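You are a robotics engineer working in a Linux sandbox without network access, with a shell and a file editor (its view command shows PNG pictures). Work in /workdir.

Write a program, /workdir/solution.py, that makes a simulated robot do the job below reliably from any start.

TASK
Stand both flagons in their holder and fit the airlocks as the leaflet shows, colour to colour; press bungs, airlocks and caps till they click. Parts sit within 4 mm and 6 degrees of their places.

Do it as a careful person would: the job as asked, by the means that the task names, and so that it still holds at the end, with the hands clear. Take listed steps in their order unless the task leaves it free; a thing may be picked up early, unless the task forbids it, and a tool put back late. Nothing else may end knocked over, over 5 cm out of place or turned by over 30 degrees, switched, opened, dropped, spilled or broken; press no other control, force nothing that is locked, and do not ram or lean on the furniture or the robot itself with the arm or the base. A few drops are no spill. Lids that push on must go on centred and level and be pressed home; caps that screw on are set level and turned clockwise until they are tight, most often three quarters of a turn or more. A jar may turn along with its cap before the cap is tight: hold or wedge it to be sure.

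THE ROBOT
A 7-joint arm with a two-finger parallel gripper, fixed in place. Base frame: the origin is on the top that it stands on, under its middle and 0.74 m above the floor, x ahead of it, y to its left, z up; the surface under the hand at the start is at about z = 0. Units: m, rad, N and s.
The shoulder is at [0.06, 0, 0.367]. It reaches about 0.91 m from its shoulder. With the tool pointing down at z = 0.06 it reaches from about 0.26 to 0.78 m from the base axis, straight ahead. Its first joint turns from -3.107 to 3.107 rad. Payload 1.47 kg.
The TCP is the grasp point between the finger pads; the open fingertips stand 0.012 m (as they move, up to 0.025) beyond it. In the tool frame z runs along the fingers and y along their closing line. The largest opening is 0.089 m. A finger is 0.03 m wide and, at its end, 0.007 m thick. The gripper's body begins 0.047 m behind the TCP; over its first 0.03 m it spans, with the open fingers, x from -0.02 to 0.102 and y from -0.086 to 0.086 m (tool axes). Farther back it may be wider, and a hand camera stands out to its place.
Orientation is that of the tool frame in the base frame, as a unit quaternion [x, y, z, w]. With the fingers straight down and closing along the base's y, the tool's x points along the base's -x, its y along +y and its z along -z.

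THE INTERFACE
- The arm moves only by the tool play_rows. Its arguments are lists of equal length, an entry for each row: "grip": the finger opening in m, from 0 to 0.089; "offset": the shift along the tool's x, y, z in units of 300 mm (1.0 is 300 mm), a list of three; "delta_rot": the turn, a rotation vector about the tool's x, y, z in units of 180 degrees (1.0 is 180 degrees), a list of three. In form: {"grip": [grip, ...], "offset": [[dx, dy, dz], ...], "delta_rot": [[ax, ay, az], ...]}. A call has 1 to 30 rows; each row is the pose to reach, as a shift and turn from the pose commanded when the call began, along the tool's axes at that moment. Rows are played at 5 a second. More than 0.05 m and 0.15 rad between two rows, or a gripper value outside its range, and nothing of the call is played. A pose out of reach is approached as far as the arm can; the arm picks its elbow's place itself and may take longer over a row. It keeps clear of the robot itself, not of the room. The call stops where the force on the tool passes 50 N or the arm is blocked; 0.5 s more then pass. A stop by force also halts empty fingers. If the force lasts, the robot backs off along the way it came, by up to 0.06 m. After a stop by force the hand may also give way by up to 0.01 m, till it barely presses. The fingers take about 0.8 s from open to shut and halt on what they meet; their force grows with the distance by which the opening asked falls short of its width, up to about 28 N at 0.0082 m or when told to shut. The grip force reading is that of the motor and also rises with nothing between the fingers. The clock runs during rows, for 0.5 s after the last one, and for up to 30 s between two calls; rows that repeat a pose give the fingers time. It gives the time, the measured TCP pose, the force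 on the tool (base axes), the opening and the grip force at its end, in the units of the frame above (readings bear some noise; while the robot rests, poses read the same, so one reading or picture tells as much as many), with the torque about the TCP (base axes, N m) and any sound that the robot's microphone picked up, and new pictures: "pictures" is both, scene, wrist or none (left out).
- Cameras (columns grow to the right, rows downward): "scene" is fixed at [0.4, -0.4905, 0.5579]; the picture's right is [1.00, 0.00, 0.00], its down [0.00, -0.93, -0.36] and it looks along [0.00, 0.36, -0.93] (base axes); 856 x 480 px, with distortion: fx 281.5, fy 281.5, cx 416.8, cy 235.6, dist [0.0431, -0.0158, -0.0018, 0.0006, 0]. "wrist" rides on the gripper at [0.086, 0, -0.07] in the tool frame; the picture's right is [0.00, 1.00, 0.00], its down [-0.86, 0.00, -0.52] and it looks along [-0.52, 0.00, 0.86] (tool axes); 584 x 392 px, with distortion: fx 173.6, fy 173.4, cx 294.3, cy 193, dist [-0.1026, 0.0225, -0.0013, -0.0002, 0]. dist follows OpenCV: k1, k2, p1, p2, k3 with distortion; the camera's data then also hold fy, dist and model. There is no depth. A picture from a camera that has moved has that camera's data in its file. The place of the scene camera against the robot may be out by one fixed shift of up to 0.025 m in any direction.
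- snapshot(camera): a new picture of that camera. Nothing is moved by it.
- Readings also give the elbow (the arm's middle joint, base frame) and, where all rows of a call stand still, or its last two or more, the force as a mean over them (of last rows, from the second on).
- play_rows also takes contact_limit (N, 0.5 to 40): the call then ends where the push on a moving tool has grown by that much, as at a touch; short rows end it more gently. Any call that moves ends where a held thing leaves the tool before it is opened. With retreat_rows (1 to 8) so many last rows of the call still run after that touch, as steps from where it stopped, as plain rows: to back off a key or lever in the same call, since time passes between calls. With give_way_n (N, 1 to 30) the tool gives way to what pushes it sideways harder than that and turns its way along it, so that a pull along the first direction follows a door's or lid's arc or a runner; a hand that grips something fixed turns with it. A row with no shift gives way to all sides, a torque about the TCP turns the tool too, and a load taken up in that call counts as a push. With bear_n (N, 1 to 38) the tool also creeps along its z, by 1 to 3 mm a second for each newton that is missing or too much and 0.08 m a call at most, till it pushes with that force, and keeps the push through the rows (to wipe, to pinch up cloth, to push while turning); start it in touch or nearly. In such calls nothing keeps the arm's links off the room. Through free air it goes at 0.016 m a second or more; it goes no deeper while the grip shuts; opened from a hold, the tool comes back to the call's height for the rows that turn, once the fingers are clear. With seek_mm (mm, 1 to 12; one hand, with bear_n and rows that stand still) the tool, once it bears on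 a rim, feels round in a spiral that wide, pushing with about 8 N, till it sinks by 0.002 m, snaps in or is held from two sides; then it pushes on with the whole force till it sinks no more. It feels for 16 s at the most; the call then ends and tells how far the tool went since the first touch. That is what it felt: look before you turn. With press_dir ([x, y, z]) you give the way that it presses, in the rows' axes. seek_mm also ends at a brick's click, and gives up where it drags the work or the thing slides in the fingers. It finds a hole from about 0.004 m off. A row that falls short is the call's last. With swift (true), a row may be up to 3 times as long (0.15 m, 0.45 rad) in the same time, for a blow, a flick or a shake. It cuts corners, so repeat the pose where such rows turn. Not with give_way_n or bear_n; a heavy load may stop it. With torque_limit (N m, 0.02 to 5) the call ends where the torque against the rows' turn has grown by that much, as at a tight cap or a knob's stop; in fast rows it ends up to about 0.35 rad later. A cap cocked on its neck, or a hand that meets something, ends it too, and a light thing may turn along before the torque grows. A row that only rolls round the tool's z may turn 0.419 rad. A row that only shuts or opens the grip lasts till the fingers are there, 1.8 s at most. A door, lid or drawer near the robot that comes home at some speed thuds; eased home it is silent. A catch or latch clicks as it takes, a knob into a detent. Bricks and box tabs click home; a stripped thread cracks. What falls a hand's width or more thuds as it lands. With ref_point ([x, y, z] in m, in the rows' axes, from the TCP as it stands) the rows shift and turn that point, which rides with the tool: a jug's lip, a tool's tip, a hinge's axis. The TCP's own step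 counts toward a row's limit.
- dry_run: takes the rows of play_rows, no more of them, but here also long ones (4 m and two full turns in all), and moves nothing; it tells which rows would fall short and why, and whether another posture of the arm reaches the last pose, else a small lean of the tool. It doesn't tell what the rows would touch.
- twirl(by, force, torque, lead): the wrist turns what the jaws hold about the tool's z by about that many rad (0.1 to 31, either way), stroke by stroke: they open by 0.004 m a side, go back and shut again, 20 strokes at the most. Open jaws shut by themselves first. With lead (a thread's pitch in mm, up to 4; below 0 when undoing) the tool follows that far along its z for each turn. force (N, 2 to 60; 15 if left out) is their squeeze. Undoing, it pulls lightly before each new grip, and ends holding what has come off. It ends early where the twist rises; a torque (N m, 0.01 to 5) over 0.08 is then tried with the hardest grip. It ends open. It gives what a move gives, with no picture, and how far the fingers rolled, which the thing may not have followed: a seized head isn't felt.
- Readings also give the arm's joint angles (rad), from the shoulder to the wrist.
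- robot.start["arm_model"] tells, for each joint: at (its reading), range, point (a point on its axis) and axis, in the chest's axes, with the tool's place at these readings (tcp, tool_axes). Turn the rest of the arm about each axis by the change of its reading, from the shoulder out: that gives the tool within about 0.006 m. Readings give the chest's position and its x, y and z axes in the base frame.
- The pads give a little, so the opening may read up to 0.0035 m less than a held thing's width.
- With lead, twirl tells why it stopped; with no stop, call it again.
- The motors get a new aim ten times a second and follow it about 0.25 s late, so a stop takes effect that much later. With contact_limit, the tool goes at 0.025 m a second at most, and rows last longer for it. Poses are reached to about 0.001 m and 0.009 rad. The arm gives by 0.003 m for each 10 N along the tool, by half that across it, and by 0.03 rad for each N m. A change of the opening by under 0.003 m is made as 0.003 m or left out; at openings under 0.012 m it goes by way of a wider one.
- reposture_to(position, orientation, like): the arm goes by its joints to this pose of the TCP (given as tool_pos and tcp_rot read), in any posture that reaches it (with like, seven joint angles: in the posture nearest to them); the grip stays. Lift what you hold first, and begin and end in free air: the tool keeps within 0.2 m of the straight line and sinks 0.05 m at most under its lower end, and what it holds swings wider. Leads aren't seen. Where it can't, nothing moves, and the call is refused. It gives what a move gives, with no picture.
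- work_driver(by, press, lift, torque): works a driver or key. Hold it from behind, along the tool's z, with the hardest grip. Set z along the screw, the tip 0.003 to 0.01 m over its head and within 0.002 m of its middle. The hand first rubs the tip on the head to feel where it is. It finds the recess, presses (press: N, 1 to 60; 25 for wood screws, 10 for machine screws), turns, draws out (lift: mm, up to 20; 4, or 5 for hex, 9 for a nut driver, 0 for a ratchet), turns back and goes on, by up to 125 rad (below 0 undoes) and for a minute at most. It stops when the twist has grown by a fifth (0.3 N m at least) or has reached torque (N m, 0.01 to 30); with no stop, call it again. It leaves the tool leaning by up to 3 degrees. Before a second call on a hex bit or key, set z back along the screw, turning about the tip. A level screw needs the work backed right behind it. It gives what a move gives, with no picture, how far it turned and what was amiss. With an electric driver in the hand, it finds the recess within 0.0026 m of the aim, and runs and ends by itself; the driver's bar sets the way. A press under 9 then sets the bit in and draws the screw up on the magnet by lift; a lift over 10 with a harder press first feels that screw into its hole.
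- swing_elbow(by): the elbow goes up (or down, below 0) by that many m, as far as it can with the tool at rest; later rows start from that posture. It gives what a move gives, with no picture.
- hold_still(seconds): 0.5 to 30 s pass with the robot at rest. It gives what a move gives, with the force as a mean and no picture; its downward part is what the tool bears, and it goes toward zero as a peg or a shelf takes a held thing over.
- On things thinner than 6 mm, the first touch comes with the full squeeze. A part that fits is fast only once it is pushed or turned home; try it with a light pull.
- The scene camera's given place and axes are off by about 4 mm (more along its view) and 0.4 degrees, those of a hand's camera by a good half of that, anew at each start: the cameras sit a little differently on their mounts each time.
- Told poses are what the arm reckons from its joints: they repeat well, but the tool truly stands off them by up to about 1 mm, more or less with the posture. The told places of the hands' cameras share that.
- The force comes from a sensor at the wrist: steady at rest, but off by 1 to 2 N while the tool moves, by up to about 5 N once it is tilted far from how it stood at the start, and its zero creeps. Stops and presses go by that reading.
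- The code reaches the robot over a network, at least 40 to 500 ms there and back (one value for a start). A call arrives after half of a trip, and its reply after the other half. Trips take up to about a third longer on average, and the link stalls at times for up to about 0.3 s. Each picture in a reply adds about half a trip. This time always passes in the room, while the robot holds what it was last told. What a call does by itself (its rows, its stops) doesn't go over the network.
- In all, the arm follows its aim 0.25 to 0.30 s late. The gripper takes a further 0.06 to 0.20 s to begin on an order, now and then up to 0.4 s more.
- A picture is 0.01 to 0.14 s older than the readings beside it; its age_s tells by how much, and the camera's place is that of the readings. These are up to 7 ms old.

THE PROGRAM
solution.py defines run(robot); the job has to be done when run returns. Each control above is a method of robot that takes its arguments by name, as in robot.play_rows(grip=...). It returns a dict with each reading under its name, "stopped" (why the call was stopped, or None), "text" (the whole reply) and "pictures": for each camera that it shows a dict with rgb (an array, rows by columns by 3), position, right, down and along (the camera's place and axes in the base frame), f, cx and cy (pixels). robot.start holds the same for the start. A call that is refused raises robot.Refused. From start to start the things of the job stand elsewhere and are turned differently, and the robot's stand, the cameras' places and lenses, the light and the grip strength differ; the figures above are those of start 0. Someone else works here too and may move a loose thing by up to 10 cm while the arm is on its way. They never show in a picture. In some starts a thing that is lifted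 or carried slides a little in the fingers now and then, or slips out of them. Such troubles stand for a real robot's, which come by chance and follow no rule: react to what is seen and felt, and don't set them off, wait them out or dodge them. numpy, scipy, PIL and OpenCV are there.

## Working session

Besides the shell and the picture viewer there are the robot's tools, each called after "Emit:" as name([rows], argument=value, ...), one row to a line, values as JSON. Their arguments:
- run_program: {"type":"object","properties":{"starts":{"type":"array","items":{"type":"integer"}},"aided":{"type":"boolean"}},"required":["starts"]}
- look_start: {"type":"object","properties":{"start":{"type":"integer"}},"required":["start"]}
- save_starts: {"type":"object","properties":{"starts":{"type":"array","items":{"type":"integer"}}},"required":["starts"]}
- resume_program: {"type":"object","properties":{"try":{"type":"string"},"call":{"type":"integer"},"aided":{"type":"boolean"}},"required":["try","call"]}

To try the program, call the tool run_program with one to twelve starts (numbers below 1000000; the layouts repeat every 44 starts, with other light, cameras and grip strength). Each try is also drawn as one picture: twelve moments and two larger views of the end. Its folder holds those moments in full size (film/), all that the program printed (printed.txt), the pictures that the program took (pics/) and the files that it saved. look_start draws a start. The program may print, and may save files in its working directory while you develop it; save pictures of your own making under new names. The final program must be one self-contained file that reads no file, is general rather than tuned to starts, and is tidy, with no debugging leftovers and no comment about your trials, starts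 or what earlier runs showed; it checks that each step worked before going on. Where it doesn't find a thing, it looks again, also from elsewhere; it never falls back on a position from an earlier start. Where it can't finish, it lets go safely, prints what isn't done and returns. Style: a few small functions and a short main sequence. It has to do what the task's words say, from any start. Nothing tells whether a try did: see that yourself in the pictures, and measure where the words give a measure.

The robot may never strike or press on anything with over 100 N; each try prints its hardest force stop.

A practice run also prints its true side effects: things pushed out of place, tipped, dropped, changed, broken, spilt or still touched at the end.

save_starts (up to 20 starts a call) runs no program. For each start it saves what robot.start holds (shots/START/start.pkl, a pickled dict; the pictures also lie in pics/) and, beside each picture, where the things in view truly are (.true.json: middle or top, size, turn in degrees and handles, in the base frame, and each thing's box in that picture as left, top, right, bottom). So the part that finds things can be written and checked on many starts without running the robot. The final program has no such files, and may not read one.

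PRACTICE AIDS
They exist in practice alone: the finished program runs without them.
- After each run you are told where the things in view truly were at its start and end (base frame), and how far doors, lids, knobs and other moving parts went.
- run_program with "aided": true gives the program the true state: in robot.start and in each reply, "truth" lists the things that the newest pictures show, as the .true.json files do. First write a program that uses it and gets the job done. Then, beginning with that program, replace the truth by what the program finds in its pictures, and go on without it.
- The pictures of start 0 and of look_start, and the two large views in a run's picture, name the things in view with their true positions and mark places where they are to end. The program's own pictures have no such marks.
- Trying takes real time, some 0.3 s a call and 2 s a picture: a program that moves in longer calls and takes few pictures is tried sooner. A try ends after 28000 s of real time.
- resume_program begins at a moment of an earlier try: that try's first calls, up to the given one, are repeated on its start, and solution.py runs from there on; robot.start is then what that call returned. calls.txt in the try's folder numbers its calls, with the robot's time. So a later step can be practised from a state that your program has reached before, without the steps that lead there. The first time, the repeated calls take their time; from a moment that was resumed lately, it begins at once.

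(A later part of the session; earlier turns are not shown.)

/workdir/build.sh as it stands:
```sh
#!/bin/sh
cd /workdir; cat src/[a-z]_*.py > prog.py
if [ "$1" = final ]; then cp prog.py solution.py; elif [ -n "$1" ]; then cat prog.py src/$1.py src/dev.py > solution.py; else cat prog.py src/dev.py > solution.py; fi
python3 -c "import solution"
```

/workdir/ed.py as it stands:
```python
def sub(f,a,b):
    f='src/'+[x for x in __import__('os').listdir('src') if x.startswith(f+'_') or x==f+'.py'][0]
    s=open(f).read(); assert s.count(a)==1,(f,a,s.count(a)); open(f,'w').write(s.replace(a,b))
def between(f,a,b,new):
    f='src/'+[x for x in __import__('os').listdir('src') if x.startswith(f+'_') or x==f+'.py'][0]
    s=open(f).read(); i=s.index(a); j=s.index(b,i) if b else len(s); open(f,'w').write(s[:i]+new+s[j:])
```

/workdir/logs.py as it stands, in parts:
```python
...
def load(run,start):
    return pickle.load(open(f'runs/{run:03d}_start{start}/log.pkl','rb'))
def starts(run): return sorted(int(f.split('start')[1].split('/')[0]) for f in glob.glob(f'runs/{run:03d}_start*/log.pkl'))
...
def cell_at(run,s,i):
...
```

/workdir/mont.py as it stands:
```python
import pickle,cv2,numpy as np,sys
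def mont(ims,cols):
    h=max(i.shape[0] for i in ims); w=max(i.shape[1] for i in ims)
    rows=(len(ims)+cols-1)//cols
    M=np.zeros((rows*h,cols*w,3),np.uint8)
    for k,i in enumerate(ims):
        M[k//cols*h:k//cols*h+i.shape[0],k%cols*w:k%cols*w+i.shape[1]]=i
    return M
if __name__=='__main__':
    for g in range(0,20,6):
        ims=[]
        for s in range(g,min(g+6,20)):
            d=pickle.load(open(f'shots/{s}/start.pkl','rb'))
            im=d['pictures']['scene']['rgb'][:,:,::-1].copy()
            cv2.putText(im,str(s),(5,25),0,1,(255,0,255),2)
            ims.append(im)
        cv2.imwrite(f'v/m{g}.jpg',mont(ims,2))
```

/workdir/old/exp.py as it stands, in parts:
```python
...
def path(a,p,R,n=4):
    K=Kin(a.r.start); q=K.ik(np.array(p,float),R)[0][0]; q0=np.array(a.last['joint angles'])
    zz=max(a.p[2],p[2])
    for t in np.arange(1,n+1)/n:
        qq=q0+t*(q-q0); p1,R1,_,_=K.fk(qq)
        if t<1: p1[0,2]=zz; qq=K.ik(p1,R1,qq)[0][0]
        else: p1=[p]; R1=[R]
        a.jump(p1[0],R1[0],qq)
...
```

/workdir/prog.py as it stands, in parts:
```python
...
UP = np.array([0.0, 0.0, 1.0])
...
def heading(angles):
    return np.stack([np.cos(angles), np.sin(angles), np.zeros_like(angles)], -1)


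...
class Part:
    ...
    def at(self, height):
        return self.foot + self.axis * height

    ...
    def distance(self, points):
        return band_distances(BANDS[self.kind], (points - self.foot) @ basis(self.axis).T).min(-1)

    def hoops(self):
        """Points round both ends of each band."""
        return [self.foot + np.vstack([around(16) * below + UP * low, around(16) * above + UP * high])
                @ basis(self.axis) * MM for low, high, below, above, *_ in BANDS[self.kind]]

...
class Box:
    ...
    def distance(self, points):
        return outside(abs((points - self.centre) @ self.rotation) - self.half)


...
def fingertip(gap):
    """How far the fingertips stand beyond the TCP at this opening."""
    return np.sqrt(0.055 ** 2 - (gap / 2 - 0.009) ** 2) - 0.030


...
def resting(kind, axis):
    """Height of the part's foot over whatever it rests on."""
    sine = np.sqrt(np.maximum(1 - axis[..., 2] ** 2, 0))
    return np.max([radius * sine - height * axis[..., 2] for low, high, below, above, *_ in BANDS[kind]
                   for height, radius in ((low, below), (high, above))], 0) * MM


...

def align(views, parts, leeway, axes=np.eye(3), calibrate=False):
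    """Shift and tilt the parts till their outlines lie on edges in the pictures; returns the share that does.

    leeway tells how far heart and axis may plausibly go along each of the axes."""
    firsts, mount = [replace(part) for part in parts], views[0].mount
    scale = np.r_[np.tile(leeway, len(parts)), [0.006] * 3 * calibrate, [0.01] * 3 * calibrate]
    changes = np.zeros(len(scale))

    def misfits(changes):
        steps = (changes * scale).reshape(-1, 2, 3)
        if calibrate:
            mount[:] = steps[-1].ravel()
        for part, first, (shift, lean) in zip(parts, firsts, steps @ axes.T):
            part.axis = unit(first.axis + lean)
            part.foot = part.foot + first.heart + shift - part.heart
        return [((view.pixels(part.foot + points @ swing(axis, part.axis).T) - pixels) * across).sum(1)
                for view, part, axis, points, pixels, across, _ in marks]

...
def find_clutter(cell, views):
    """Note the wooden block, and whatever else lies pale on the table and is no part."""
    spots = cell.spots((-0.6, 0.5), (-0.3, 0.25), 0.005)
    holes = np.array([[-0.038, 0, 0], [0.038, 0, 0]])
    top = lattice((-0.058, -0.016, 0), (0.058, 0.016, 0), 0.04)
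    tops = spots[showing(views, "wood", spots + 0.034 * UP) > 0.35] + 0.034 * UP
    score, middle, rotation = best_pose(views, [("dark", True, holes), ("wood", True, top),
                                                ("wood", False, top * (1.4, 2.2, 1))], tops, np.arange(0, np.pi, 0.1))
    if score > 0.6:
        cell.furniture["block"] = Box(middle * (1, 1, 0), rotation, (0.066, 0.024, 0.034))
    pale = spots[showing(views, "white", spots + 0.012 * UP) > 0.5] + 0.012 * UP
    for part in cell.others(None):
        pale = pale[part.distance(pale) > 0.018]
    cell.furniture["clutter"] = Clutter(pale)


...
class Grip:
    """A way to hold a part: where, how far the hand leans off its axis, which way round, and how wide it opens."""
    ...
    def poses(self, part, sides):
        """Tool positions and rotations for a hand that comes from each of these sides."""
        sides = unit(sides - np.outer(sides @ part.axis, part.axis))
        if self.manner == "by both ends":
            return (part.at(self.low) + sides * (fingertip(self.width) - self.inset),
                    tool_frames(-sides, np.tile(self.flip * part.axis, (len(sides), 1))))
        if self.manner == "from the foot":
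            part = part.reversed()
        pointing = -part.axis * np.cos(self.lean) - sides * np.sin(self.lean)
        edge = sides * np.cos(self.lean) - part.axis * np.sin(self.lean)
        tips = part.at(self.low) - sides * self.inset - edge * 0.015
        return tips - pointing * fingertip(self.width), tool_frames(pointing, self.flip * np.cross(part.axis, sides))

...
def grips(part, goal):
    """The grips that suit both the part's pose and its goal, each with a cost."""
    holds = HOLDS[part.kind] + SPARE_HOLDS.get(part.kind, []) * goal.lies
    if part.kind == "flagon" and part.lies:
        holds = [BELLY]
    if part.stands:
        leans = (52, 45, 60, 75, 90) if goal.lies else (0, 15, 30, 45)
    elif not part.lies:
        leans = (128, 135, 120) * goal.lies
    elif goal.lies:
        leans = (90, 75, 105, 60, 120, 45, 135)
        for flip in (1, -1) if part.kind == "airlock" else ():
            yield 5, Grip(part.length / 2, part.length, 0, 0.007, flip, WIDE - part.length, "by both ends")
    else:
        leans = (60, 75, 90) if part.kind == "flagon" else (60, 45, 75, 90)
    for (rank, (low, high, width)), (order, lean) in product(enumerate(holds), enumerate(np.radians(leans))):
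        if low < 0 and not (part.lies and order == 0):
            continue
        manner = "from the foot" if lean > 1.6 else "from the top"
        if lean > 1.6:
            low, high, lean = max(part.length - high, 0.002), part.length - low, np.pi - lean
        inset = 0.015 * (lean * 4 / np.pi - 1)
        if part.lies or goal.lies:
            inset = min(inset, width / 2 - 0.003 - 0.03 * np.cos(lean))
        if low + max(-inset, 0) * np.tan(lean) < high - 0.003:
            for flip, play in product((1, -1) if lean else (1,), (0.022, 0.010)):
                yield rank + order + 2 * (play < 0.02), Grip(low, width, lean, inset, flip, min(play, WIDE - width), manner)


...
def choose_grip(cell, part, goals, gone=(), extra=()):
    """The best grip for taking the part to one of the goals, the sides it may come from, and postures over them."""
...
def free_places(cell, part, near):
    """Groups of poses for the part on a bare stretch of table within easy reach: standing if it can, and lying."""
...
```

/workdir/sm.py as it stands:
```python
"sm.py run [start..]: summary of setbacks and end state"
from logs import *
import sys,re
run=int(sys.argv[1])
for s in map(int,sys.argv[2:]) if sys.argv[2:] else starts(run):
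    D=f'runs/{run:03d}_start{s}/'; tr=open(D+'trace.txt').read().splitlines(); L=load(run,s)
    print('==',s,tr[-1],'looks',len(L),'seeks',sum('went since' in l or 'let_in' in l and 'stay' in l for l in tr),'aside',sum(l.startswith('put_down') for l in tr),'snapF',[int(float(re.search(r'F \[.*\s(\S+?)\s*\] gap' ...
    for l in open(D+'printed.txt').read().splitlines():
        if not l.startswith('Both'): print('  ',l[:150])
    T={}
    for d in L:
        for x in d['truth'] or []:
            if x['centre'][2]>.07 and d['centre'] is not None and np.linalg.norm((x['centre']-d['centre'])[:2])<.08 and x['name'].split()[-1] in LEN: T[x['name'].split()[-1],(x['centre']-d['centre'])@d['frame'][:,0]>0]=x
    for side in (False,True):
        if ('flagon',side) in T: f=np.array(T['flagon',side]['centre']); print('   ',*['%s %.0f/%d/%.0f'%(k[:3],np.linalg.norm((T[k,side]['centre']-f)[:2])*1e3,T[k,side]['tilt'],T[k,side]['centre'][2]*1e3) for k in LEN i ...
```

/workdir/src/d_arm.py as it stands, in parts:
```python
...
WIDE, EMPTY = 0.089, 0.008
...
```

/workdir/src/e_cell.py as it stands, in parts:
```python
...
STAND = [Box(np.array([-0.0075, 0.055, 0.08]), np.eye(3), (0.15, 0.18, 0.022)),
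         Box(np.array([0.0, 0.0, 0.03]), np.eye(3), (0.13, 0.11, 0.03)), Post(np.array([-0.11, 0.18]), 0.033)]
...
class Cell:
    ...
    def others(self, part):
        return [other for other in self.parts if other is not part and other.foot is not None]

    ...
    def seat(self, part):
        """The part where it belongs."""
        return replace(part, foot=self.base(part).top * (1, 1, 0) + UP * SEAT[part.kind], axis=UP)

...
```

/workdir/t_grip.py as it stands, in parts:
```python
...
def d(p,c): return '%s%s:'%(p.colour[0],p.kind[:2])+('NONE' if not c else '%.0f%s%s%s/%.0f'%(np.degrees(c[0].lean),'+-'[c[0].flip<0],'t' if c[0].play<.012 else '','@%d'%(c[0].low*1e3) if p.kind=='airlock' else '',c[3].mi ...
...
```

```bash
cd /workdir && grep -l "low 0.037" runs/02[5-9]*/trace.txt; grep -h "choose_grip.*airlock" runs/02[5-9]*/trace.txt | sed 's/cost.*//; s/red\|yellow//' | sort | uniq -c; cat t_grip.py; cat fake.py; ls v/cell*.pkl | wc -l; grep -h "'block'" -r --include=none . 2>/dev/null; python3 - <<'E'
from logs import *
for run in (27,28):
  for s in starts(run):
    L=load(run,s); d=L[-1]; b=d['furniture'].get('block')
    T=[x for e in L for x in (e['truth'] or []) if x['name']=='airlock block']
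    if b and T:
        x=T[0]; yaw=np.degrees(np.arctan2(b['rotation'][1,0],b['rotation'][0,0]))
        print(s,(b['centre'][:2]-x['centre'][:2])*1e3@b['rotation'][:2,:2],round((yaw-x['yaw']+90)%180-90,1), (np.array(T[-1]['centre'])-x['centre'])*1e3)
    else: print(s,'no block',len(T))
E
```

```text
runs/025_start13/trace.txt
runs/025_start3/trace.txt
runs/027_start3/trace.txt
runs/028_start3/trace.txt
     12 choose_grip  airlock lean 0 flip 1 low 0.037 play 0.015 
      3 choose_grip  airlock lean 15 flip -1 low 0.04 play 0.022 
      3 choose_grip  airlock lean 45 flip -1 low 0.04 play 0.01 
      1 choose_grip  airlock lean 45 flip -1 low 0.04 play 0.022 
      1 choose_grip  airlock lean 45 flip -1 low 0.054 play 0.022 
      9 choose_grip  airlock lean 52 flip -1 low 0.04 play 0.022 
      6 choose_grip  airlock lean 52 flip 1 low 0.04 play 0.022 
      3 choose_grip  airlock lean 60 flip -1 low 0.04 play 0.01 
    128 choose_grip  airlock lean 60 flip -1 low 0.04 play 0.022 
      5 choose_grip  airlock lean 60 flip -1 low 0.054 play 0.022 
      3 choose_grip  airlock lean 60 flip 1 low 0.002 play 0.022 
      2 choose_grip  airlock lean 60 flip 1 low 0.04 play 0.01 
    208 choose_grip  airlock lean 60 flip 1 low 0.04 play 0.022 
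     22 choose_grip  airlock lean 60 flip 1 low 0.054 play 0.022 
      1 choose_grip  airlock lean 75 flip -1 low 0.04 play 0.01 
     33 choose_grip  airlock lean 75 flip -1 low 0.04 play 0.022 
      6 choose_grip  airlock lean 75 flip -1 low 0.054 play 0.022 
     22 choose_grip  airlock lean 75 flip 1 low 0.04 play 0.022 
      6 choose_grip  airlock lean 90 flip -1 low -0.004 play 0.01 
     12 choose_grip  airlock lean 90 flip -1 low -0.004 play 0.022 
      3 choose_grip  airlock lean 90 flip -1 low 0.025 play 0.01 
      6 choose_grip  airlock lean 90 flip -1 low 0.04 play 0.01 
     49 choose_grip  airlock lean 90 flip -1 low 0.04 play 0.022 
      4 choose_grip  airlock lean 90 flip -1 low 0.054 play 0.022 
      9 choose_grip  airlock lean 90 flip 1 low -0.004 play 0.022 
      3 choose_grip  airlock lean 90 flip 1 low 0.025 play 0.01 
      9 choose_grip  airlock lean 90 flip 1 low 0.04 play 0.01 
      8 choose_grip  airlock lean 90 flip 1 low 0.04 play 0.022 
     87 choose_grip  airlock none
from logs import *
import time,sys,prog
from fake import Fake
def d(p,c): return '%s%s:'%(p.colour[0],p.kind[:2])+('NONE' if not c else '%.0f%s%s%s/%.0f'%(np.degrees(c[0].lean),'+-'[c[0].flip<0],'t' if c[0].play<.012 else '','@%d'%(c[0].low*1e3) if p.kind=='airlock' else '',c[3].min()))
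def pick(cell,p,goals):
    c=choose_grip(cell,p,goals); cell.target=p
    if not c or len(o)>12: o.append(d(p,c)); raise Trouble
    aside=bool(goals[0].foot[2]<.1) and p.kind!='flagon'
    if aside or c[3].min()>5 or p.kind=='airlock': o.append('['*aside+d(p,c)+']'*aside)
    cell.held=c[0].load(p,c[1][0]); p.foot=None; cell.near=c[0].poses(replace(p,foot=goals[0].foot),c[1][:1])[0][0]
def put_down(cell):
    p=cell.target; best=(np.inf,None)
    for G in free_places(cell,p,cell.near):
        cost=rate_placings(cell,cell.held,G,[.05],heights=(0,.06))[1]
        if np.isfinite(cost).any():
            cost=cost+[5*g.lies+(0 if choose_grip(cell,g,[cell.seat(p)]) else 30) for g in G]
            if cost.min()<best[0]: best=(cost.min(),G[cost.argmin()%len(G)])
    if best[1] is None: o.append('NOPLACE'); raise Trouble
    g=best[1]; p.foot,p.axis=g.foot,g.axis; cell.held=None
def search(cell,p):
    if p.foot is None: o.append('?'); p.foot,p.axis=free_places(cell,p,cell.centre)[0][0].foot,UP
prog.pick=pick; prog.put_down=put_down; prog.search=search
def plan(cell):
    global o
    o=[]
    try:
        for p in cell.parts[2:]: make_room(cell,p)
        o.append('|')
        for p in cell.parts:
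            fetch(cell,p); seat=cell.seat(p); p.foot,p.axis=seat.foot,UP; cell.done.append(p); cell.held=None
    except Trouble as t: o.append('FAIL %s'%t)
    return o
if __name__=='__main__':
  for s in map(int,sys.argv[1:]):
    cell=pickle.load(open(f'v/cell{s}.pkl','rb')); cell.arm=Arm(Fake(s)); t=time.time()
    r=plan(cell); print(s,'%.0fs'%(time.time()-t),*r,flush=True)
"kinematic stand-in for planning tests"
import pickle,numpy as np
from scipy.spatial.transform import Rotation
class Fake:
    class Refused(Exception): pass
    def __init__(s,n):
        s.start=pickle.load(open(f'shots/{n}/start.pkl','rb')); s.r=dict(s.start); s.n=0; s.r['text']=''; s.r['stopped']=None
    def reposture_to(s,position,orientation,like):
        s.n+=1; s.r=dict(s.r,tool_pos=position,tcp_rot=orientation,**{'joint angles':like}); return s.r
    def play_rows(s,grip,offset,delta_rot,**k):
        R=Rotation.from_quat(s.r['tcp_rot']); p=np.array(s.r['tool_pos'])+R.apply(np.array(offset[-1])*.3); R=R*Rotation.from_rotvec(np.array(delta_rot[-1])*np.pi)
        q=s.arm.inverse(p[None],R.as_matrix()[None],np.array([s.r['joint angles']]))[0][0]
        s.r=dict(s.r,tool_pos=p,tcp_rot=R.as_quat(),finger_gap=grip[-1],**{'joint angles':q}); return s.r
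13
2 [-0.117 -0.161] 1.7 [0. 0. 0.]
3 [0.468 0.124] 2.5 [0. 0. 0.]
9 [0.819 0.041] 1.7 [0. 0. 0.]
15 [-0.229  0.888] 1.7 [0. 0. 0.]
22 [ 0.537 -0.011] 2.7 [0. 0. 0.]
23 [-0.62   0.745] 2.5 [0. 0. 0.]
24 [-1.423  1.923] -1.5 [0. 0. 0.]
25 [-0.254 -0.344] 0.0 [0. 0. 0.]
27 [0.287 0.643] 1.7 [0. 0. 0.]
42 [-0.104 -0.625] 2.5 [0. 0. 0.]
3 [0.436 0.182] -3.2 [0. 0. 0.]
15 [-0.147  0.782] 1.7 [0. 0. 0.]
17 [0.252 0.296] -2.4 [0. 0. 0.]
20 [ 0.222 -0.354] 1.7 [0. 0. 0.]
21 [ 0.692 -0.389] 1.4 [0. 0. 0.]
28 [ 0.582 -0.413] 1.7 [0. 0. 0.]
29 [0.206 0.292] 0.0 [0. 0. 0.]
30 [0.926 0.063] 2.5 [0. 0. 0.]
41 [-0.803 -0.046] 0.0 [0. 0. 0.]
42 [-0.352 -0.578] 2.5 [0. 0. 0.]
```

```bash
cd /workdir && python3 - <<'E'
from ed import *
sub('g','''            return (part.at(self.low) + sides * (fingertip(self.width) - self.inset),
''','''            return (part.at(self.low) + sides * (fingertip(self.width) - 0.006) + np.cross(part.axis, sides) * self.inset,
''')
sub('g','''        for flip in (1, -1) if part.kind == "airlock" else ():
            yield 5, Grip(part.length / 2, part.length, 0, 0.007, flip, WIDE - part.length, "by both ends")
''','''        for flip, inset in product((1, -1), (0, 0.006, -0.006)) if part.kind == "airlock" else ():
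            yield 5 + 2 * bool(inset), Grip(part.length / 2, part.length, 0, inset, flip, WIDE - part.length, "by both ends")
''')
sub('f','np.arange(0, np.pi, 0.1))','np.arange(0, np.pi, 0.04))')
sub('f','(0.066, 0.024, 0.034)','(0.066, 0.023, 0.034)')
sub('c','def align(views, parts, leeway, axes=np.eye(3), calibrate=False):','def align(views, parts, leeway, calibrate=False):')
sub('c','may plausibly go along each of the axes."""','may plausibly go along the base\'s axes."""')
sub('c','zip(parts, firsts, steps @ axes.T)','zip(parts, firsts, steps)')
E
./build.sh && cat > t_hem.py <<'E'
"random hemmed-in poses: how often is there no grip"
from logs import *
import sys,time
rng=np.random.default_rng(int(sys.argv[1])); kind=sys.argv[2]; N=int(sys.argv[3])
cells=[(27,2),(27,9),(27,22),(27,24),(27,27),(28,3),(28,17),(28,20),(28,21),(28,28),(28,29),(28,30),(28,41),(28,42)]
import os
if not os.path.exists('v/hem.pkl'):
    C=[]
    for r,s in cells:
        L=load(r,s); i=next(i for i,d in enumerate(L) if 'clutter' in d['furniture']); c,_=cell_at(r,s,i); c.held=None; C.append((s,c))
    pickle.dump(C,open('v/hem.pkl','wb'))
C=pickle.load(open('v/hem.pkl','rb')); bad=[]
for n in range(N):
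    s,cell=C[rng.integers(len(C))]; cell=pickle.loads(pickle.dumps(cell)); p=[q for q in cell.parts if q.kind==kind][rng.integers(2)]
    B=cell.furniture['block']
    while True:
        p.axis=heading(rng.uniform(0,6.283)); c=B.centre+np.r_[rng.uniform(-.12,.12,2),0]; p.foot=c-p.axis*p.length/2+UP*resting(kind,p.axis)
        pts=np.vstack(p.hoops()+[p.foot+np.outer(np.linspace(0,p.length,10),p.axis)]+[ (h[:16]+h[16:])/2 for h in p.hoops()])
        db=B.distance(pts).min(); do=min(t.distance(pts).min() for t in [cell.furniture['board'],*STAND,*cell.others(p)])
        if 0<db<.006 and do>0: break
    def can(gone=()): return next((c for g in [[cell.seat(p)]]+free_places(cell,p,p.heart) if (c:=choose_grip(cell,p,g,gone))),None)
    ok=can() or can([o for o in cell.others(p) if o.distance(p.heart)<.12])
    if not ok: bad.append((s,cell,cell.parts.index(p))); print(n,s,'NONE',((p.at(p.length/2)-B.centre)@B.rotation*1e3).round(),p.axis@B.rotation,'board %.0f r %.2f'%(cell.furniture['board'].distance(pts).min()*1e3,np.linalg.norm(p.heart)),flush=True)
print(len(bad),'of',N); pickle.dump(bad,open(f'v/bad{sys.argv[1]}.pkl','wb'))
E
timeout 200 python3 - <<'E'
from logs import *
cell,L=cell_at(28,21,-1); p=cell.parts[5]
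cell.furniture['block'].half=(.066,.023,.034)
for g in free_places(cell,p,p.heart):
    c=choose_grip(cell,p,g); print(c and (c[0],c[3]))
E
(timeout 500 python3 t_hem.py 1 airlock 60 > v/hem1.txt 2>&1); cat v/hem1.txt
```

```text
(Grip(low=0.037, width=0.074, lean=0, inset=0.006, flip=1, play=0.015, manner='by both ends'), array([   inf,    inf, 11.594,    inf,    inf,    inf,    inf,    inf,    inf]))
12 27 NONE [ 63. -54.  17.] [0.482 0.876 0.   ] board 1 r 0.31
13 22 NONE [-70. -42.  17.] [-0.697  0.717  0.   ] board 4 r 0.53
19 21 NONE [44. 56. 17.] [0.744 0.669 0.   ] board 95 r 0.31
39 29 NONE [-8. 48. 17.] [0.95  0.313 0.   ] board 105 r 0.69
52 17 NONE [ 33. -46.  17.] [ 0.981 -0.193  0.   ] board 4 r 0.52
58 2 NONE [-3. 48. 17.] [ 0.984 -0.179  0.   ] board 100 r 0.45
6 of 60
```

```bash
cd /workdir && ./build.sh
```

```text
(no output)
```

Emit:
run_program(starts=[21,1,4,5,6,8,10,11,12,14,16,18], aided=true)

```text
start 21: the program ran to its end; ended at 745 s after 374 calls; force stops 0; side effects: none; picture: runs/030_start21/film.png
truly, at the start (base frame, m): flower brew flagon middle [0.34, -0.165, 0.068], turned -72.0 degrees; airlock bell middle [-0.028, -0.601, 0.016], turned 79.0 degrees; root brew flagon middle [0.069, -0.559, 0.068], turned 16.0 degrees; airlock bell middle [0.215, -0.425, 0.016], turned 53.0 degrees; yellow bung middle [0.021, -0.655, 0.014], turned -59.0 degrees; yellow airlock middle [-0.024, -0.458, 0.017], turned -39.0 degrees; yellow airlock cap middle [0.322, -0.447, 0.006], turned 3.0 degrees; red bung middle [0.242, -0.191, 0.014], turned -131.0 degrees; red airlock middle [0.036, -0.353, 0.016], turned -180.0 degrees; red airlock cap middle [0.016, -0.209, 0.006], turned -7.0 degrees; airlock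 block middle [-0.007, -0.351, 0.017], turned 96.0 degrees
truly, at the end (base frame, m): flower brew flagon middle [0.108, -0.423, 0.08], turned -132.0 degrees; root brew flagon middle [0.107, -0.298, 0.08], turned -29.0 degrees; yellow bung middle [0.108, -0.423, 0.147], turned -45.0 degrees; yellow airlock middle [0.108, -0.423, 0.177], turned -30.0 degrees; yellow airlock cap middle [0.108, -0.423, 0.212], turned -34.0 degrees; red bung middle [0.107, -0.298, 0.147], turned -147.0 degrees; red airlock middle [0.107, -0.298, 0.177], turned -35.0 degrees; red airlock cap middle [0.107, -0.298, 0.212], turned 39.0 degrees; airlock block middle [-0.007, -0.351, 0.017], turned 96.0 degrees; airlock leaflet middle [-0.203, -0.382, 0.133], turned 90.0 degrees
Both flagons stand in the holder with their airlocks fitted.

start 1: the program ran to its end; ended at 592 s after 324 calls; force stops 0; side effects: none; picture: runs/030_start1/film.png
truly, at the start (base frame, m): flower brew flagon middle [0.326, 0.065, 0.068], turned -130.0 degrees; airlock bell middle [0.65, -0.234, 0.016], turned -179.0 degrees; root brew flagon middle [0.563, -0.448, 0.068], turned 35.0 degrees; airlock bell middle [0.467, -0.086, 0.016], turned 64.0 degrees; yellow bung middle [0.62, -0.165, 0.014], turned -82.0 degrees; yellow airlock middle [0.515, -0.363, 0.017], turned -179.0 degrees; yellow airlock cap middle [0.508, -0.157, 0.006], turned 74.0 degrees; red bung middle [0.543, -0.044, 0.014], turned -126.0 degrees; red airlock middle [0.419, -0.458, 0.017], turned 25.0 degrees; red airlock cap middle [0.262, -0.244, 0.006], turned -139.0 degrees
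truly, at the end (base frame, m): flower brew flagon middle [0.481, -0.258, 0.08], turned -130.0 degrees; root brew flagon middle [0.394, -0.17, 0.08], turned -26.0 degrees; yellow bung middle [0.481, -0.258, 0.147], turned -113.0 degrees; yellow airlock middle [0.481, -0.258, 0.177], turned -104.0 degrees; yellow airlock cap middle [0.481, -0.258, 0.212], turned 74.0 degrees; red bung middle [0.394, -0.17, 0.147], turned -171.0 degrees; red airlock middle [0.394, -0.17, 0.177], turned 77.0 degrees; red airlock cap middle [0.394, -0.17, 0.212], turned -154.0 degrees; airlock block middle [0.349, -0.302, 0.017], turned 135.0 degrees; airlock leaflet middle [0.184, -0.432, 0.133], turned 134.0 degrees
Both flagons stand in the holder with their airlocks fitted.

start 4: the program ran to its end; ended at 650 s after 345 calls; force stops 0; side effects: none; picture: runs/030_start4/film.png
truly, at the start (base frame, m): flower brew flagon middle [0.245, -0.2, 0.068], turned 127.0 degrees; airlock bell middle [0.278, -0.67, 0.016], turned -180.0 degrees; root brew flagon middle [0.049, -0.68, 0.068], turned 42.0 degrees; airlock bell middle [0.007, -0.442, 0.016], turned -48.0 degrees; yellow bung middle [0.371, -0.564, 0.014], turned -90.0 degrees; yellow airlock middle [0.378, -0.522, 0.017], turned -41.0 degrees; yellow airlock cap middle [0.17, -0.721, 0.006], turned -27.0 degrees; red bung middle [0.363, -0.258, 0.014], turned -125.0 degrees; red airlock middle [0.131, -0.587, 0.017], turned 169.0 degrees; red airlock cap middle [0.028, -0.585, 0.006], turned 21.0 degrees; airlock block middle [0.083, -0.46, 0.017], turned 90.0 degrees; airlock leaflet middle [-0.131, -0.418, 0.133], turned 91.0 degrees
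truly, at the end (base frame, m): flower brew flagon middle [0.208, -0.523, 0.08], turned 40.0 degrees; airlock bell middle [0.207, -0.523, 0.196], turned 135.0 degrees; root brew flagon middle [0.207, -0.397, 0.08], turned 27.0 degrees; airlock bell middle [0.207, -0.398, 0.196], turned -45.0 degrees; yellow bung middle [0.208, -0.523, 0.147], turned -120.0 degrees; yellow airlock middle [0.208, -0.523, 0.177], turned -75.0 degrees; yellow airlock cap middle [0.208, -0.523, 0.212], turned 17.0 degrees; red bung middle [0.207, -0.397, 0.147], turned -153.0 degrees; red airlock middle [0.207, -0.397, 0.177], turned 47.0 degrees; red airlock cap middle [0.207, -0.397, 0.212], turned 64.0 degrees; airlock block middle [0.083, -0.46, 0.017], turned 90.0 degrees; airlock leaflet middle [-0.131, -0.418, 0.133], turned 91.0 degrees
Both flagons stand in the holder with their airlocks fitted.

start 5: the program ran to its end; ended at 794 s after 366 calls; force stops 0; side effects: none; picture: runs/030_start5/film.png
truly, at the start (base frame, m): flower brew flagon middle [0.252, -0.097, 0.068], turned -172.0 degrees; airlock bell middle [0.539, 0.185, 0.016], turned 168.0 degrees; root brew flagon middle [0.678, -0.031, 0.068], turned -59.0 degrees; airlock bell middle [0.341, 0.276, 0.016], turned 88.0 degrees; yellow bung middle [0.627, 0.123, 0.014], turned 92.0 degrees; yellow airlock middle [0.202, 0.161, 0.017], turned 15.0 degrees; yellow airlock cap middle [0.604, 0.226, 0.006], turned 7.0 degrees; red bung middle [0.4, 0.156, 0.014], turned -63.0 degrees; red airlock middle [0.619, -0.029, 0.017], turned -3.0 degrees; red airlock cap middle [0.237, -0.002, 0.006], turned -63.0 degrees; airlock block middle [0.497, -0.049, 0.017], turned -170.0 degrees
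truly, at the end (base frame, m): flower brew flagon middle [0.522, 0.058, 0.08], turned 157.0 degrees; airlock bell middle [0.401, 0.058, 0.196], turned -166.0 degrees; root brew flagon middle [0.399, 0.058, 0.08], turned -104.0 degrees; airlock bell middle [0.523, 0.059, 0.196], turned 43.0 degrees; yellow bung middle [0.522, 0.058, 0.147], turned 61.0 degrees; yellow airlock middle [0.522, 0.058, 0.177], turned -130.0 degrees; yellow airlock cap middle [0.522, 0.058, 0.212], turned 22.0 degrees; red bung middle [0.399, 0.058, 0.147], turned -92.0 degrees; red airlock middle [0.399, 0.058, 0.177], turned 62.0 degrees; red airlock cap middle [0.399, 0.058, 0.212], turned -93.0 degrees; airlock block middle [0.497, -0.049, 0.017], turned -170.0 degrees; airlock leaflet middle [0.52, -0.26, 0.133], turned 177.0 degrees
Both flagons stand in the holder with their airlocks fitted.

start 6: the program ran to its end; ended at 870 s after 457 calls; force stops 0; side effects: none; picture: runs/030_start6/film.png
truly, at the start (base frame, m): flower brew flagon middle [0.257, -0.181, 0.068], turned 157.0 degrees; airlock bell middle [0.294, -0.607, 0.016], turned -6.0 degrees; root brew flagon middle [0.187, -0.693, 0.068], turned -71.0 degrees; airlock bell middle [0.143, -0.385, 0.016], turned 64.0 degrees; yellow bung middle [0.099, -0.7, 0.014], turned -6.0 degrees; yellow airlock middle [0.155, -0.213, 0.017], turned -90.0 degrees; yellow airlock cap middle [0.02, -0.408, 0.006], turned 10.0 degrees; red bung middle [0.097, -0.23, 0.014], turned 100.0 degrees; red airlock middle [0.334, -0.427, 0.017], turned 149.0 degrees; red airlock cap middle [0.172, -0.581, 0.006], turned -175.0 degrees; airlock block middle [0.083, -0.41, 0.017], turned 90.0 degrees
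truly, at the end (base frame, m): flower brew flagon middle [0.209, -0.473, 0.08], turned 82.0 degrees; airlock bell middle [0.209, -0.347, 0.196], turned -68.0 degrees; root brew flagon middle [0.209, -0.348, 0.08], turned 4.0 degrees; yellow bung middle [0.209, -0.473, 0.147], turned 40.0 degrees; yellow airlock middle [0.209, -0.473, 0.177], turned -53.0 degrees; yellow airlock cap middle [0.209, -0.473, 0.212], turned 11.0 degrees; red bung middle [0.209, -0.348, 0.147], turned 84.0 degrees; red airlock middle [0.209, -0.348, 0.177], turned -179.0 degrees; red airlock cap middle [0.209, -0.348, 0.212], turned -131.0 degrees; airlock block middle [0.083, -0.41, 0.017], turned 90.0 degrees; airlock leaflet middle [-0.129, -0.404, 0.133], turned 91.0 degrees
Setback: the yellow bell is not where it was.
Setback: the yellow bell is not where it was.
Setback: the yellow bell is not where it was.
Setback: the yellow bell is not where it was.
Setback: the red bell does not sit in its place.
Both flagons stand in the holder with their airlocks fitted.

start 8: the program ran to its end; ended at 771 s after 343 calls; force stops 0; side effects: none; picture: runs/030_start8/film.png
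truly, at the start (base frame, m): flower brew flagon middle [0.375, -0.103, 0.068], turned -132.0 degrees; airlock bell middle [0.559, 0.229, 0.016], turned 167.0 degrees; root brew flagon middle [0.299, 0.169, 0.068], turned -95.0 degrees; airlock bell middle [0.237, 0.019, 0.016], turned 97.0 degrees; yellow bung middle [0.636, 0.282, 0.014], turned -60.0 degrees; yellow airlock middle [0.584, -0.022, 0.017], turned 73.0 degrees; yellow airlock cap middle [0.735, 0.133, 0.006], turned -150.0 degrees; red bung middle [0.28, -0.071, 0.014], turned -67.0 degrees; red airlock middle [0.667, 0.083, 0.017], turned -15.0 degrees; red airlock cap middle [0.205, 0.124, 0.006], turned -119.0 degrees; airlock block middle [0.514, -0.005, 0.017], turned -135.0 degrees; airlock leaflet middle [0.658, -0.149, 0.133], turned -135.0 degrees
truly, at the end (base frame, m): flower brew flagon middle [0.469, 0.126, 0.08], turned -70.0 degrees; airlock bell middle [0.382, 0.04, 0.196], turned -163.0 degrees; root brew flagon middle [0.383, 0.04, 0.08], turned -110.0 degrees; airlock bell middle [0.471, 0.129, 0.196], turned 145.0 degrees; yellow bung middle [0.469, 0.126, 0.147], turned -120.0 degrees; yellow airlock middle [0.469, 0.126, 0.177], turned 107.0 degrees; yellow airlock cap middle [0.469, 0.126, 0.212], turned -90.0 degrees; red bung middle [0.383, 0.04, 0.147], turned -38.0 degrees; red airlock middle [0.383, 0.04, 0.177], turned 105.0 degrees; red airlock cap middle [0.383, 0.04, 0.212], turned 152.0 degrees; airlock block middle [0.514, -0.005, 0.017], turned -135.0 degrees; airlock leaflet middle [0.658, -0.149, 0.133], turned -135.0 degrees
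Both flagons stand in the holder with their airlocks fitted.

start 10: the program ran to its end; ended at 887 s after 376 calls; force stops 0; side effects: none; picture: runs/030_start10/film.png
truly, at the start (base frame, m): flower brew flagon middle [0.328, -0.242, 0.068], turned 69.0 degrees; airlock bell middle [0.078, -0.642, 0.016], turned 110.0 degrees; root brew flagon middle [0.293, -0.749, 0.068], turned -23.0 degrees; airlock bell middle [0.244, -0.139, 0.016], turned -127.0 degrees; yellow bung middle [0.031, -0.713, 0.014], turned -144.0 degrees; yellow airlock middle [0.131, -0.392, 0.017], turned 169.0 degrees; yellow airlock cap middle [0.105, -0.699, 0.006], turned 97.0 degrees; red bung middle [0.377, -0.483, 0.014], turned -76.0 degrees; red airlock middle [0.032, -0.565, 0.016], turned 136.0 degrees; red airlock cap middle [0.037, -0.299, 0.006], turned -54.0 degrees; airlock block middle [0.094, -0.506, 0.017], turned 94.0 degrees; airlock leaflet middle [-0.129, -0.463, 0.133], turned 91.0 degrees
truly, at the end (base frame, m): flower brew flagon middle [0.209, -0.522, 0.08], turned 69.0 degrees; root brew flagon middle [0.207, -0.397, 0.08], turned -83.0 degrees; yellow bung middle [0.209, -0.522, 0.147], turned -156.0 degrees; yellow airlock middle [0.209, -0.522, 0.177], turned 167.0 degrees; yellow airlock cap middle [0.209, -0.522, 0.212], turned 67.0 degrees; red bung middle [0.207, -0.397, 0.147], turned -121.0 degrees; red airlock middle [0.207, -0.397, 0.177], turned 45.0 degrees; red airlock cap middle [0.207, -0.397, 0.212], turned 6.0 degrees; airlock block middle [0.094, -0.506, 0.017], turned 94.0 degrees; airlock leaflet middle [-0.129, -0.463, 0.133], turned 91.0 degrees
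Setback: the arm was stopped on its way (the held thing left the tool; the commanded pose is now the measured one).
Both flagons stand in the holder with their airlocks fitted.

start 11: the program ran to its end; ended at 657 s after 343 calls; force stops 0; side effects: none; picture: runs/030_start11/film.png
truly, at the start (base frame, m): flower brew flagon middle [0.119, -0.267, 0.068], turned 58.0 degrees; airlock bell middle [0.397, -0.596, 0.016], turned 109.0 degrees; root brew flagon middle [0.104, -0.673, 0.068], turned 98.0 degrees; airlock bell middle [0.399, -0.23, 0.016], turned -122.0 degrees; yellow bung middle [0.329, -0.553, 0.014], turned -123.0 degrees; yellow airlock middle [0.03, -0.515, 0.016], turned 40.0 degrees; yellow airlock cap middle [0.018, -0.563, 0.006], turned -149.0 degrees; red bung middle [0.464, -0.396, 0.014], turned -120.0 degrees; red airlock middle [0.271, -0.257, 0.017], turned 36.0 degrees; red airlock cap middle [0.351, -0.412, 0.006], turned 6.0 degrees
truly, at the end (base frame, m): flower brew flagon middle [0.208, -0.521, 0.08], turned -2.0 degrees; airlock bell middle [0.207, -0.523, 0.196], turned 65.0 degrees; root brew flagon middle [0.207, -0.399, 0.08], turned 54.0 degrees; yellow bung middle [0.208, -0.521, 0.147], turned -151.0 degrees; yellow airlock middle [0.208, -0.521, 0.177], turned -14.0 degrees; yellow airlock cap middle [0.208, -0.521, 0.212], turned -149.0 degrees; red bung middle [0.207, -0.399, 0.147], turned 180.0 degrees; red airlock middle [0.207, -0.399, 0.177], turned 45.0 degrees; red airlock cap middle [0.207, -0.399, 0.212], turned 21.0 degrees; airlock block middle [0.083, -0.46, 0.017], turned 90.0 degrees; airlock leaflet middle [-0.134, -0.451, 0.133], turned 90.0 degrees
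Both flagons stand in the holder with their airlocks fitted.

start 12: the program ran to its end; ended at 650 s after 326 calls; force stops 0; side effects: none; picture: runs/030_start12/film.png
truly, at the start (base frame, m): flower brew flagon middle [0.237, -0.201, 0.068], turned 87.0 degrees; airlock bell middle [0.178, -0.643, 0.016], turned 135.0 degrees; root brew flagon middle [0.106, -0.724, 0.068], turned 104.0 degrees; airlock bell middle [0.313, -0.277, 0.016], turned -92.0 degrees; yellow bung middle [0.277, -0.713, 0.014], turned 45.0 degrees; yellow airlock middle [0.196, -0.262, 0.017], turned -85.0 degrees; yellow airlock cap middle [0.426, -0.529, 0.006], turned -125.0 degrees; red bung middle [0.213, -0.099, 0.014], turned -33.0 degrees; red airlock middle [0.089, -0.596, 0.017], turned -55.0 degrees; red airlock cap middle [0.139, -0.267, 0.006], turned 134.0 degrees
truly, at the end (base frame, m): flower brew flagon middle [0.208, -0.522, 0.08], turned -4.0 degrees; root brew flagon middle [0.208, -0.398, 0.08], turned 74.0 degrees; yellow bung middle [0.208, -0.522, 0.147], turned 15.0 degrees; yellow airlock middle [0.208, -0.522, 0.177], turned -134.0 degrees; yellow airlock cap middle [0.208, -0.522, 0.212], turned -125.0 degrees; red bung middle [0.208, -0.398, 0.147], turned 0.0 degrees; red airlock middle [0.208, -0.398, 0.177], turned 27.0 degrees; red airlock cap middle [0.208, -0.398, 0.212], turned 106.0 degrees; airlock block middle [0.083, -0.46, 0.017], turned 90.0 degrees; airlock leaflet middle [-0.111, -0.433, 0.133], turned 93.0 degrees
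Both flagons stand in the holder with their airlocks fitted.

start 14: the program ran to its end; ended at 808 s after 377 calls; force stops 0; side effects: none; picture: runs/030_start14/film.png
truly, at the start (base frame, m): flower brew flagon middle [0.135, -0.192, 0.068], turned 86.0 degrees; airlock bell middle [0.14, -0.41, 0.016], turned -62.0 degrees; root brew flagon middle [0.285, -0.667, 0.068], turned 8.0 degrees; airlock bell middle [0.26, -0.205, 0.016], turned 60.0 degrees; yellow bung middle [0.381, -0.408, 0.014], turned 173.0 degrees; yellow airlock middle [0.31, -0.449, 0.017], turned -19.0 degrees; yellow airlock cap middle [0.029, -0.547, 0.006], turned -80.0 degrees; red bung middle [0.375, -0.136, 0.014], turned 165.0 degrees; red airlock middle [0.104, -0.322, 0.017], turned -49.0 degrees; red airlock cap middle [0.322, -0.307, 0.006], turned -132.0 degrees; airlock block middle [0.083, -0.41, 0.017], turned 90.0 degrees; airlock leaflet middle [-0.121, -0.41, 0.133], turned 90.0 degrees
truly, at the end (base frame, m): flower brew flagon middle [0.209, -0.472, 0.08], turned 14.0 degrees; airlock bell middle [0.209, -0.473, 0.196], turned -47.0 degrees; root brew flagon middle [0.209, -0.347, 0.08], turned -68.0 degrees; airlock bell middle [0.21, -0.348, 0.196], turned 46.0 degrees; yellow bung middle [0.209, -0.472, 0.147], turned 172.0 degrees; yellow airlock middle [0.209, -0.472, 0.177], turned -98.0 degrees; yellow airlock cap middle [0.209, -0.472, 0.212], turned -33.0 degrees; red bung middle [0.209, -0.347, 0.147], turned 105.0 degrees; red airlock middle [0.209, -0.347, 0.177], turned -177.0 degrees; red airlock cap middle [0.209, -0.347, 0.212], turned -118.0 degrees; airlock block middle [0.083, -0.41, 0.017], turned 90.0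 degrees; airlock leaflet middle [-0.121, -0.41, 0.133], turned 90.0 degrees
Setback: the yellow airlock did not come up (stopped in row 5: the held thing left the tool; the commanded pose is now the measured one).
Both flagons stand in the holder with their airlocks fitted.

start 16: the program ran to its end; ended at 623 s after 321 calls; force stops 0; side effects: none; picture: runs/030_start16/film.png
truly, at the start (base frame, m): flower brew flagon middle [0.424, -0.054, 0.068], turned -162.0 degrees; airlock bell middle [0.734, 0.325, 0.016], turned 51.0 degrees; root brew flagon middle [0.689, 0.157, 0.068], turned -86.0 degrees; airlock bell middle [0.297, 0.226, 0.016], turned -90.0 degrees; yellow bung middle [0.566, 0.326, 0.014], turned 104.0 degrees; yellow airlock middle [0.438, 0.27, 0.017], turned -151.0 degrees; yellow airlock cap middle [0.638, 0.362, 0.006], turned 4.0 degrees; red bung middle [0.202, 0.096, 0.014], turned 80.0 degrees; red airlock middle [0.351, 0.09, 0.016], turned -136.0 degrees; red airlock cap middle [0.359, 0.248, 0.006], turned 64.0 degrees; airlock block middle [0.585, 0.066, 0.017], turned -135.0 degrees; airlock leaflet middle [0.728, -0.079, 0.133], turned -137.0 degrees
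truly, at the end (base frame, m): flower brew flagon middle [0.54, 0.197, 0.08], turned -101.0 degrees; airlock bell middle [0.455, 0.109, 0.196], turned 91.0 degrees; root brew flagon middle [0.452, 0.11, 0.08], turned -137.0 degrees; airlock bell middle [0.54, 0.198, 0.196], turned -149.0 degrees; yellow bung middle [0.54, 0.197, 0.147], turned 75.0 degrees; yellow airlock middle [0.54, 0.197, 0.177], turned 105.0 degrees; yellow airlock cap middle [0.54, 0.197, 0.212], turned -41.0 degrees; red bung middle [0.452, 0.11, 0.147], turned 3.0 degrees; red airlock middle [0.452, 0.11, 0.177], turned 165.0 degrees; red airlock cap middle [0.452, 0.11, 0.212], turned 64.0 degrees; airlock block middle [0.585, 0.066, 0.017], turned -135.0 degrees; airlock leaflet middle [0.728, -0.079, 0.133], turned -137.0 degrees
Both flagons stand in the holder with their airlocks fitted.

start 18: the program ran to its end; ended at 732 s after 371 calls; force stops 0; side effects: none; picture: runs/030_start18/film.png
truly, at the start (base frame, m): flower brew flagon middle [0.396, -0.042, 0.068], turned -3.0 degrees; airlock bell middle [0.587, -0.504, 0.016], turned 73.0 degrees; root brew flagon middle [0.379, -0.515, 0.068], turned 127.0 degrees; airlock bell middle [0.101, -0.296, 0.016], turned 148.0 degrees; yellow bung middle [0.571, -0.331, 0.014], turned -163.0 degrees; yellow airlock middle [0.502, -0.445, 0.017], turned -75.0 degrees; yellow airlock cap middle [0.503, -0.279, 0.006], turned -59.0 degrees; red bung middle [0.184, -0.243, 0.014], turned -29.0 degrees; red airlock middle [0.519, -0.334, 0.017], turned -41.0 degrees; red airlock cap middle [0.49, -0.141, 0.006], turned -168.0 degrees; airlock block middle [0.278, -0.373, 0.017], turned 135.0 degrees
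truly, at the end (base frame, m): flower brew flagon middle [0.409, -0.329, 0.08], turned -18.0 degrees; airlock bell middle [0.408, -0.329, 0.196], turned 27.0 degrees; root brew flagon middle [0.323, -0.241, 0.08], turned 118.0 degrees; airlock bell middle [0.324, -0.24, 0.196], turned -152.0 degrees; yellow bung middle [0.409, -0.329, 0.147], turned 166.0 degrees; yellow airlock middle [0.409, -0.329, 0.177], turned -118.0 degrees; yellow airlock cap middle [0.409, -0.329, 0.212], turned -72.0 degrees; red bung middle [0.323, -0.241, 0.147], turned -44.0 degrees; red airlock middle [0.323, -0.241, 0.177], turned -66.0 degrees; red airlock cap middle [0.323, -0.241, 0.212], turned -153.0 degrees; airlock block middle [0.278, -0.373, 0.017], turned 135.0 degrees; airlock leaflet middle [0.12, -0.518, 0.133], turned 135.0 degrees
Setback: the red flagon is not where it was.
Setback: the fingers met something by the red airlock.
Both flagons stand in the holder with their airlocks fitted.
```

```bash
cd /workdir; python3 sm.py 30
```

```text
== 1 real 876 cpu 67 looks 55 seeks 5 aside 0 snapF [27, 18, 27, 26, 26, 25]
    fla 0/0/80 bun 0/0/147 air 0/0/177 bel 1/0/196 cap 0/0/212
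    fla 0/0/80 bun 0/0/147 air 0/0/177 bel 0/0/196 cap 0/0/212
== 4 real 959 cpu 72 looks 60 seeks 5 aside 1 snapF [18, 17, 20, 20, 22, 24]
    fla 0/0/80 bun 0/0/147 air 0/0/177 bel 1/0/196 cap 0/0/212
    fla 0/0/80 bun 0/0/147 air 0/0/177 bel 1/0/196 cap 0/0/212
== 5 real 1088 cpu 98 looks 65 seeks 3 aside 2 snapF [19, 33, 28, 22, 14, 28]
    fla 0/0/80 bun 0/0/147 air 0/0/177 bel 1/0/196 cap 0/0/212
    fla 0/0/80 bun 0/0/147 air 0/0/177 bel 2/0/196 cap 0/0/212
== 6 real 1151 cpu 120 looks 90 seeks 7 aside 0 snapF [18, 18, 26, 26, 22, 25]
   Setback: the yellow bell is not where it was.
   Setback: the yellow bell is not where it was.
   Setback: the yellow bell is not where it was.
   Setback: the yellow bell is not where it was.
   Setback: the red bell does not sit in its place.
    fla 0/0/80 bun 0/0/147 air 0/0/177 bel 0/0/196 cap 0/0/212
    fla 0/0/80 bun 0/0/147 air 0/0/177 bel 1/0/196 cap 0/0/212
== 8 real 1071 cpu 87 looks 60 seeks 8 aside 1 snapF [23, 26, 20, 28, 19, 13]
    fla 0/0/80 bun 0/0/147 air 0/0/177 bel 4/0/196 cap 0/0/212
    fla 0/0/80 bun 0/0/147 air 0/0/177 bel 1/0/196 cap 0/0/212
== 10 real 1183 cpu 86 looks 65 seeks 6 aside 1 snapF [22, 16, 25, 17, 20, 19]
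   Setback: the arm was stopped on its way (the held thing left the tool; the commanded pose is now the measured one).
    fla 0/0/80 bun 0/0/147 air 0/0/177 bel 1/0/196 cap 0/0/212
    fla 0/0/80 bun 0/0/147 air 0/0/177 bel 2/0/196 cap 0/0/212
== 11 real 965 cpu 73 looks 60 seeks 6 aside 1 snapF [15, 22, 24, 23, 16, 16]
    fla 0/0/80 bun 0/0/147 air 0/0/177 bel 2/0/196 cap 0/0/212
    fla 0/0/80 bun 0/0/147 air 0/0/177 bel 0/0/196 cap 0/0/212
== 12 real 949 cpu 73 looks 55 seeks 3 aside 0 snapF [15, 22, 23, 30, 16, 28]
    fla 0/0/80 bun 0/0/147 air 0/0/177 bel 0/0/196 cap 0/0/212
    fla 0/0/80 bun 0/0/147 air 0/0/177 bel 2/0/196 cap 0/0/212
== 14 real 1117 cpu 79 looks 65 seeks 8 aside 1 snapF [30, 22, 17, 31, 24, 25]
   Setback: the yellow airlock did not come up (stopped in row 5: the held thing left the tool; the commanded pose is now the measured one).
    fla 0/0/80 bun 0/0/147 air 0/0/177 bel 1/0/196 cap 0/0/212
    fla 0/0/80 bun 0/0/147 air 0/0/177 bel 1/0/196 cap 0/0/212
== 16 real 900 cpu 62 looks 55 seeks 2 aside 0 snapF [24, 27, 24, 4, 18, 16]
    fla 0/0/80 bun 0/0/147 air 0/0/177 bel 1/0/196 cap 0/0/212
    fla 0/0/80 bun 0/0/147 air 0/0/177 bel 3/0/196 cap 0/0/212
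== 18 real 1034 cpu 83 looks 70 seeks 5 aside 1 snapF [24, 20, 19, 26, 19, 18]
   Setback: the red flagon is not where it was.
   Setback: the fingers met something by the red airlock.
    fla 0/0/80 bun 0/0/147 air 0/0/177 bel 1/0/196 cap 0/0/212
    fla 0/0/80 bun 0/0/147 air 0/0/177 bel 1/0/196 cap 0/0/212
== 21 real 1034 cpu 92 looks 65 seeks 5 aside 2 snapF [23, 28, 26, 27, 23, 17]
    fla 0/0/80 bun 0/0/147 air 0/0/177 bel 1/0/196 cap 0/0/212
    fla 0/0/80 bun 0/0/147 air 0/0/177 bel 1/0/196 cap 0/0/212
```

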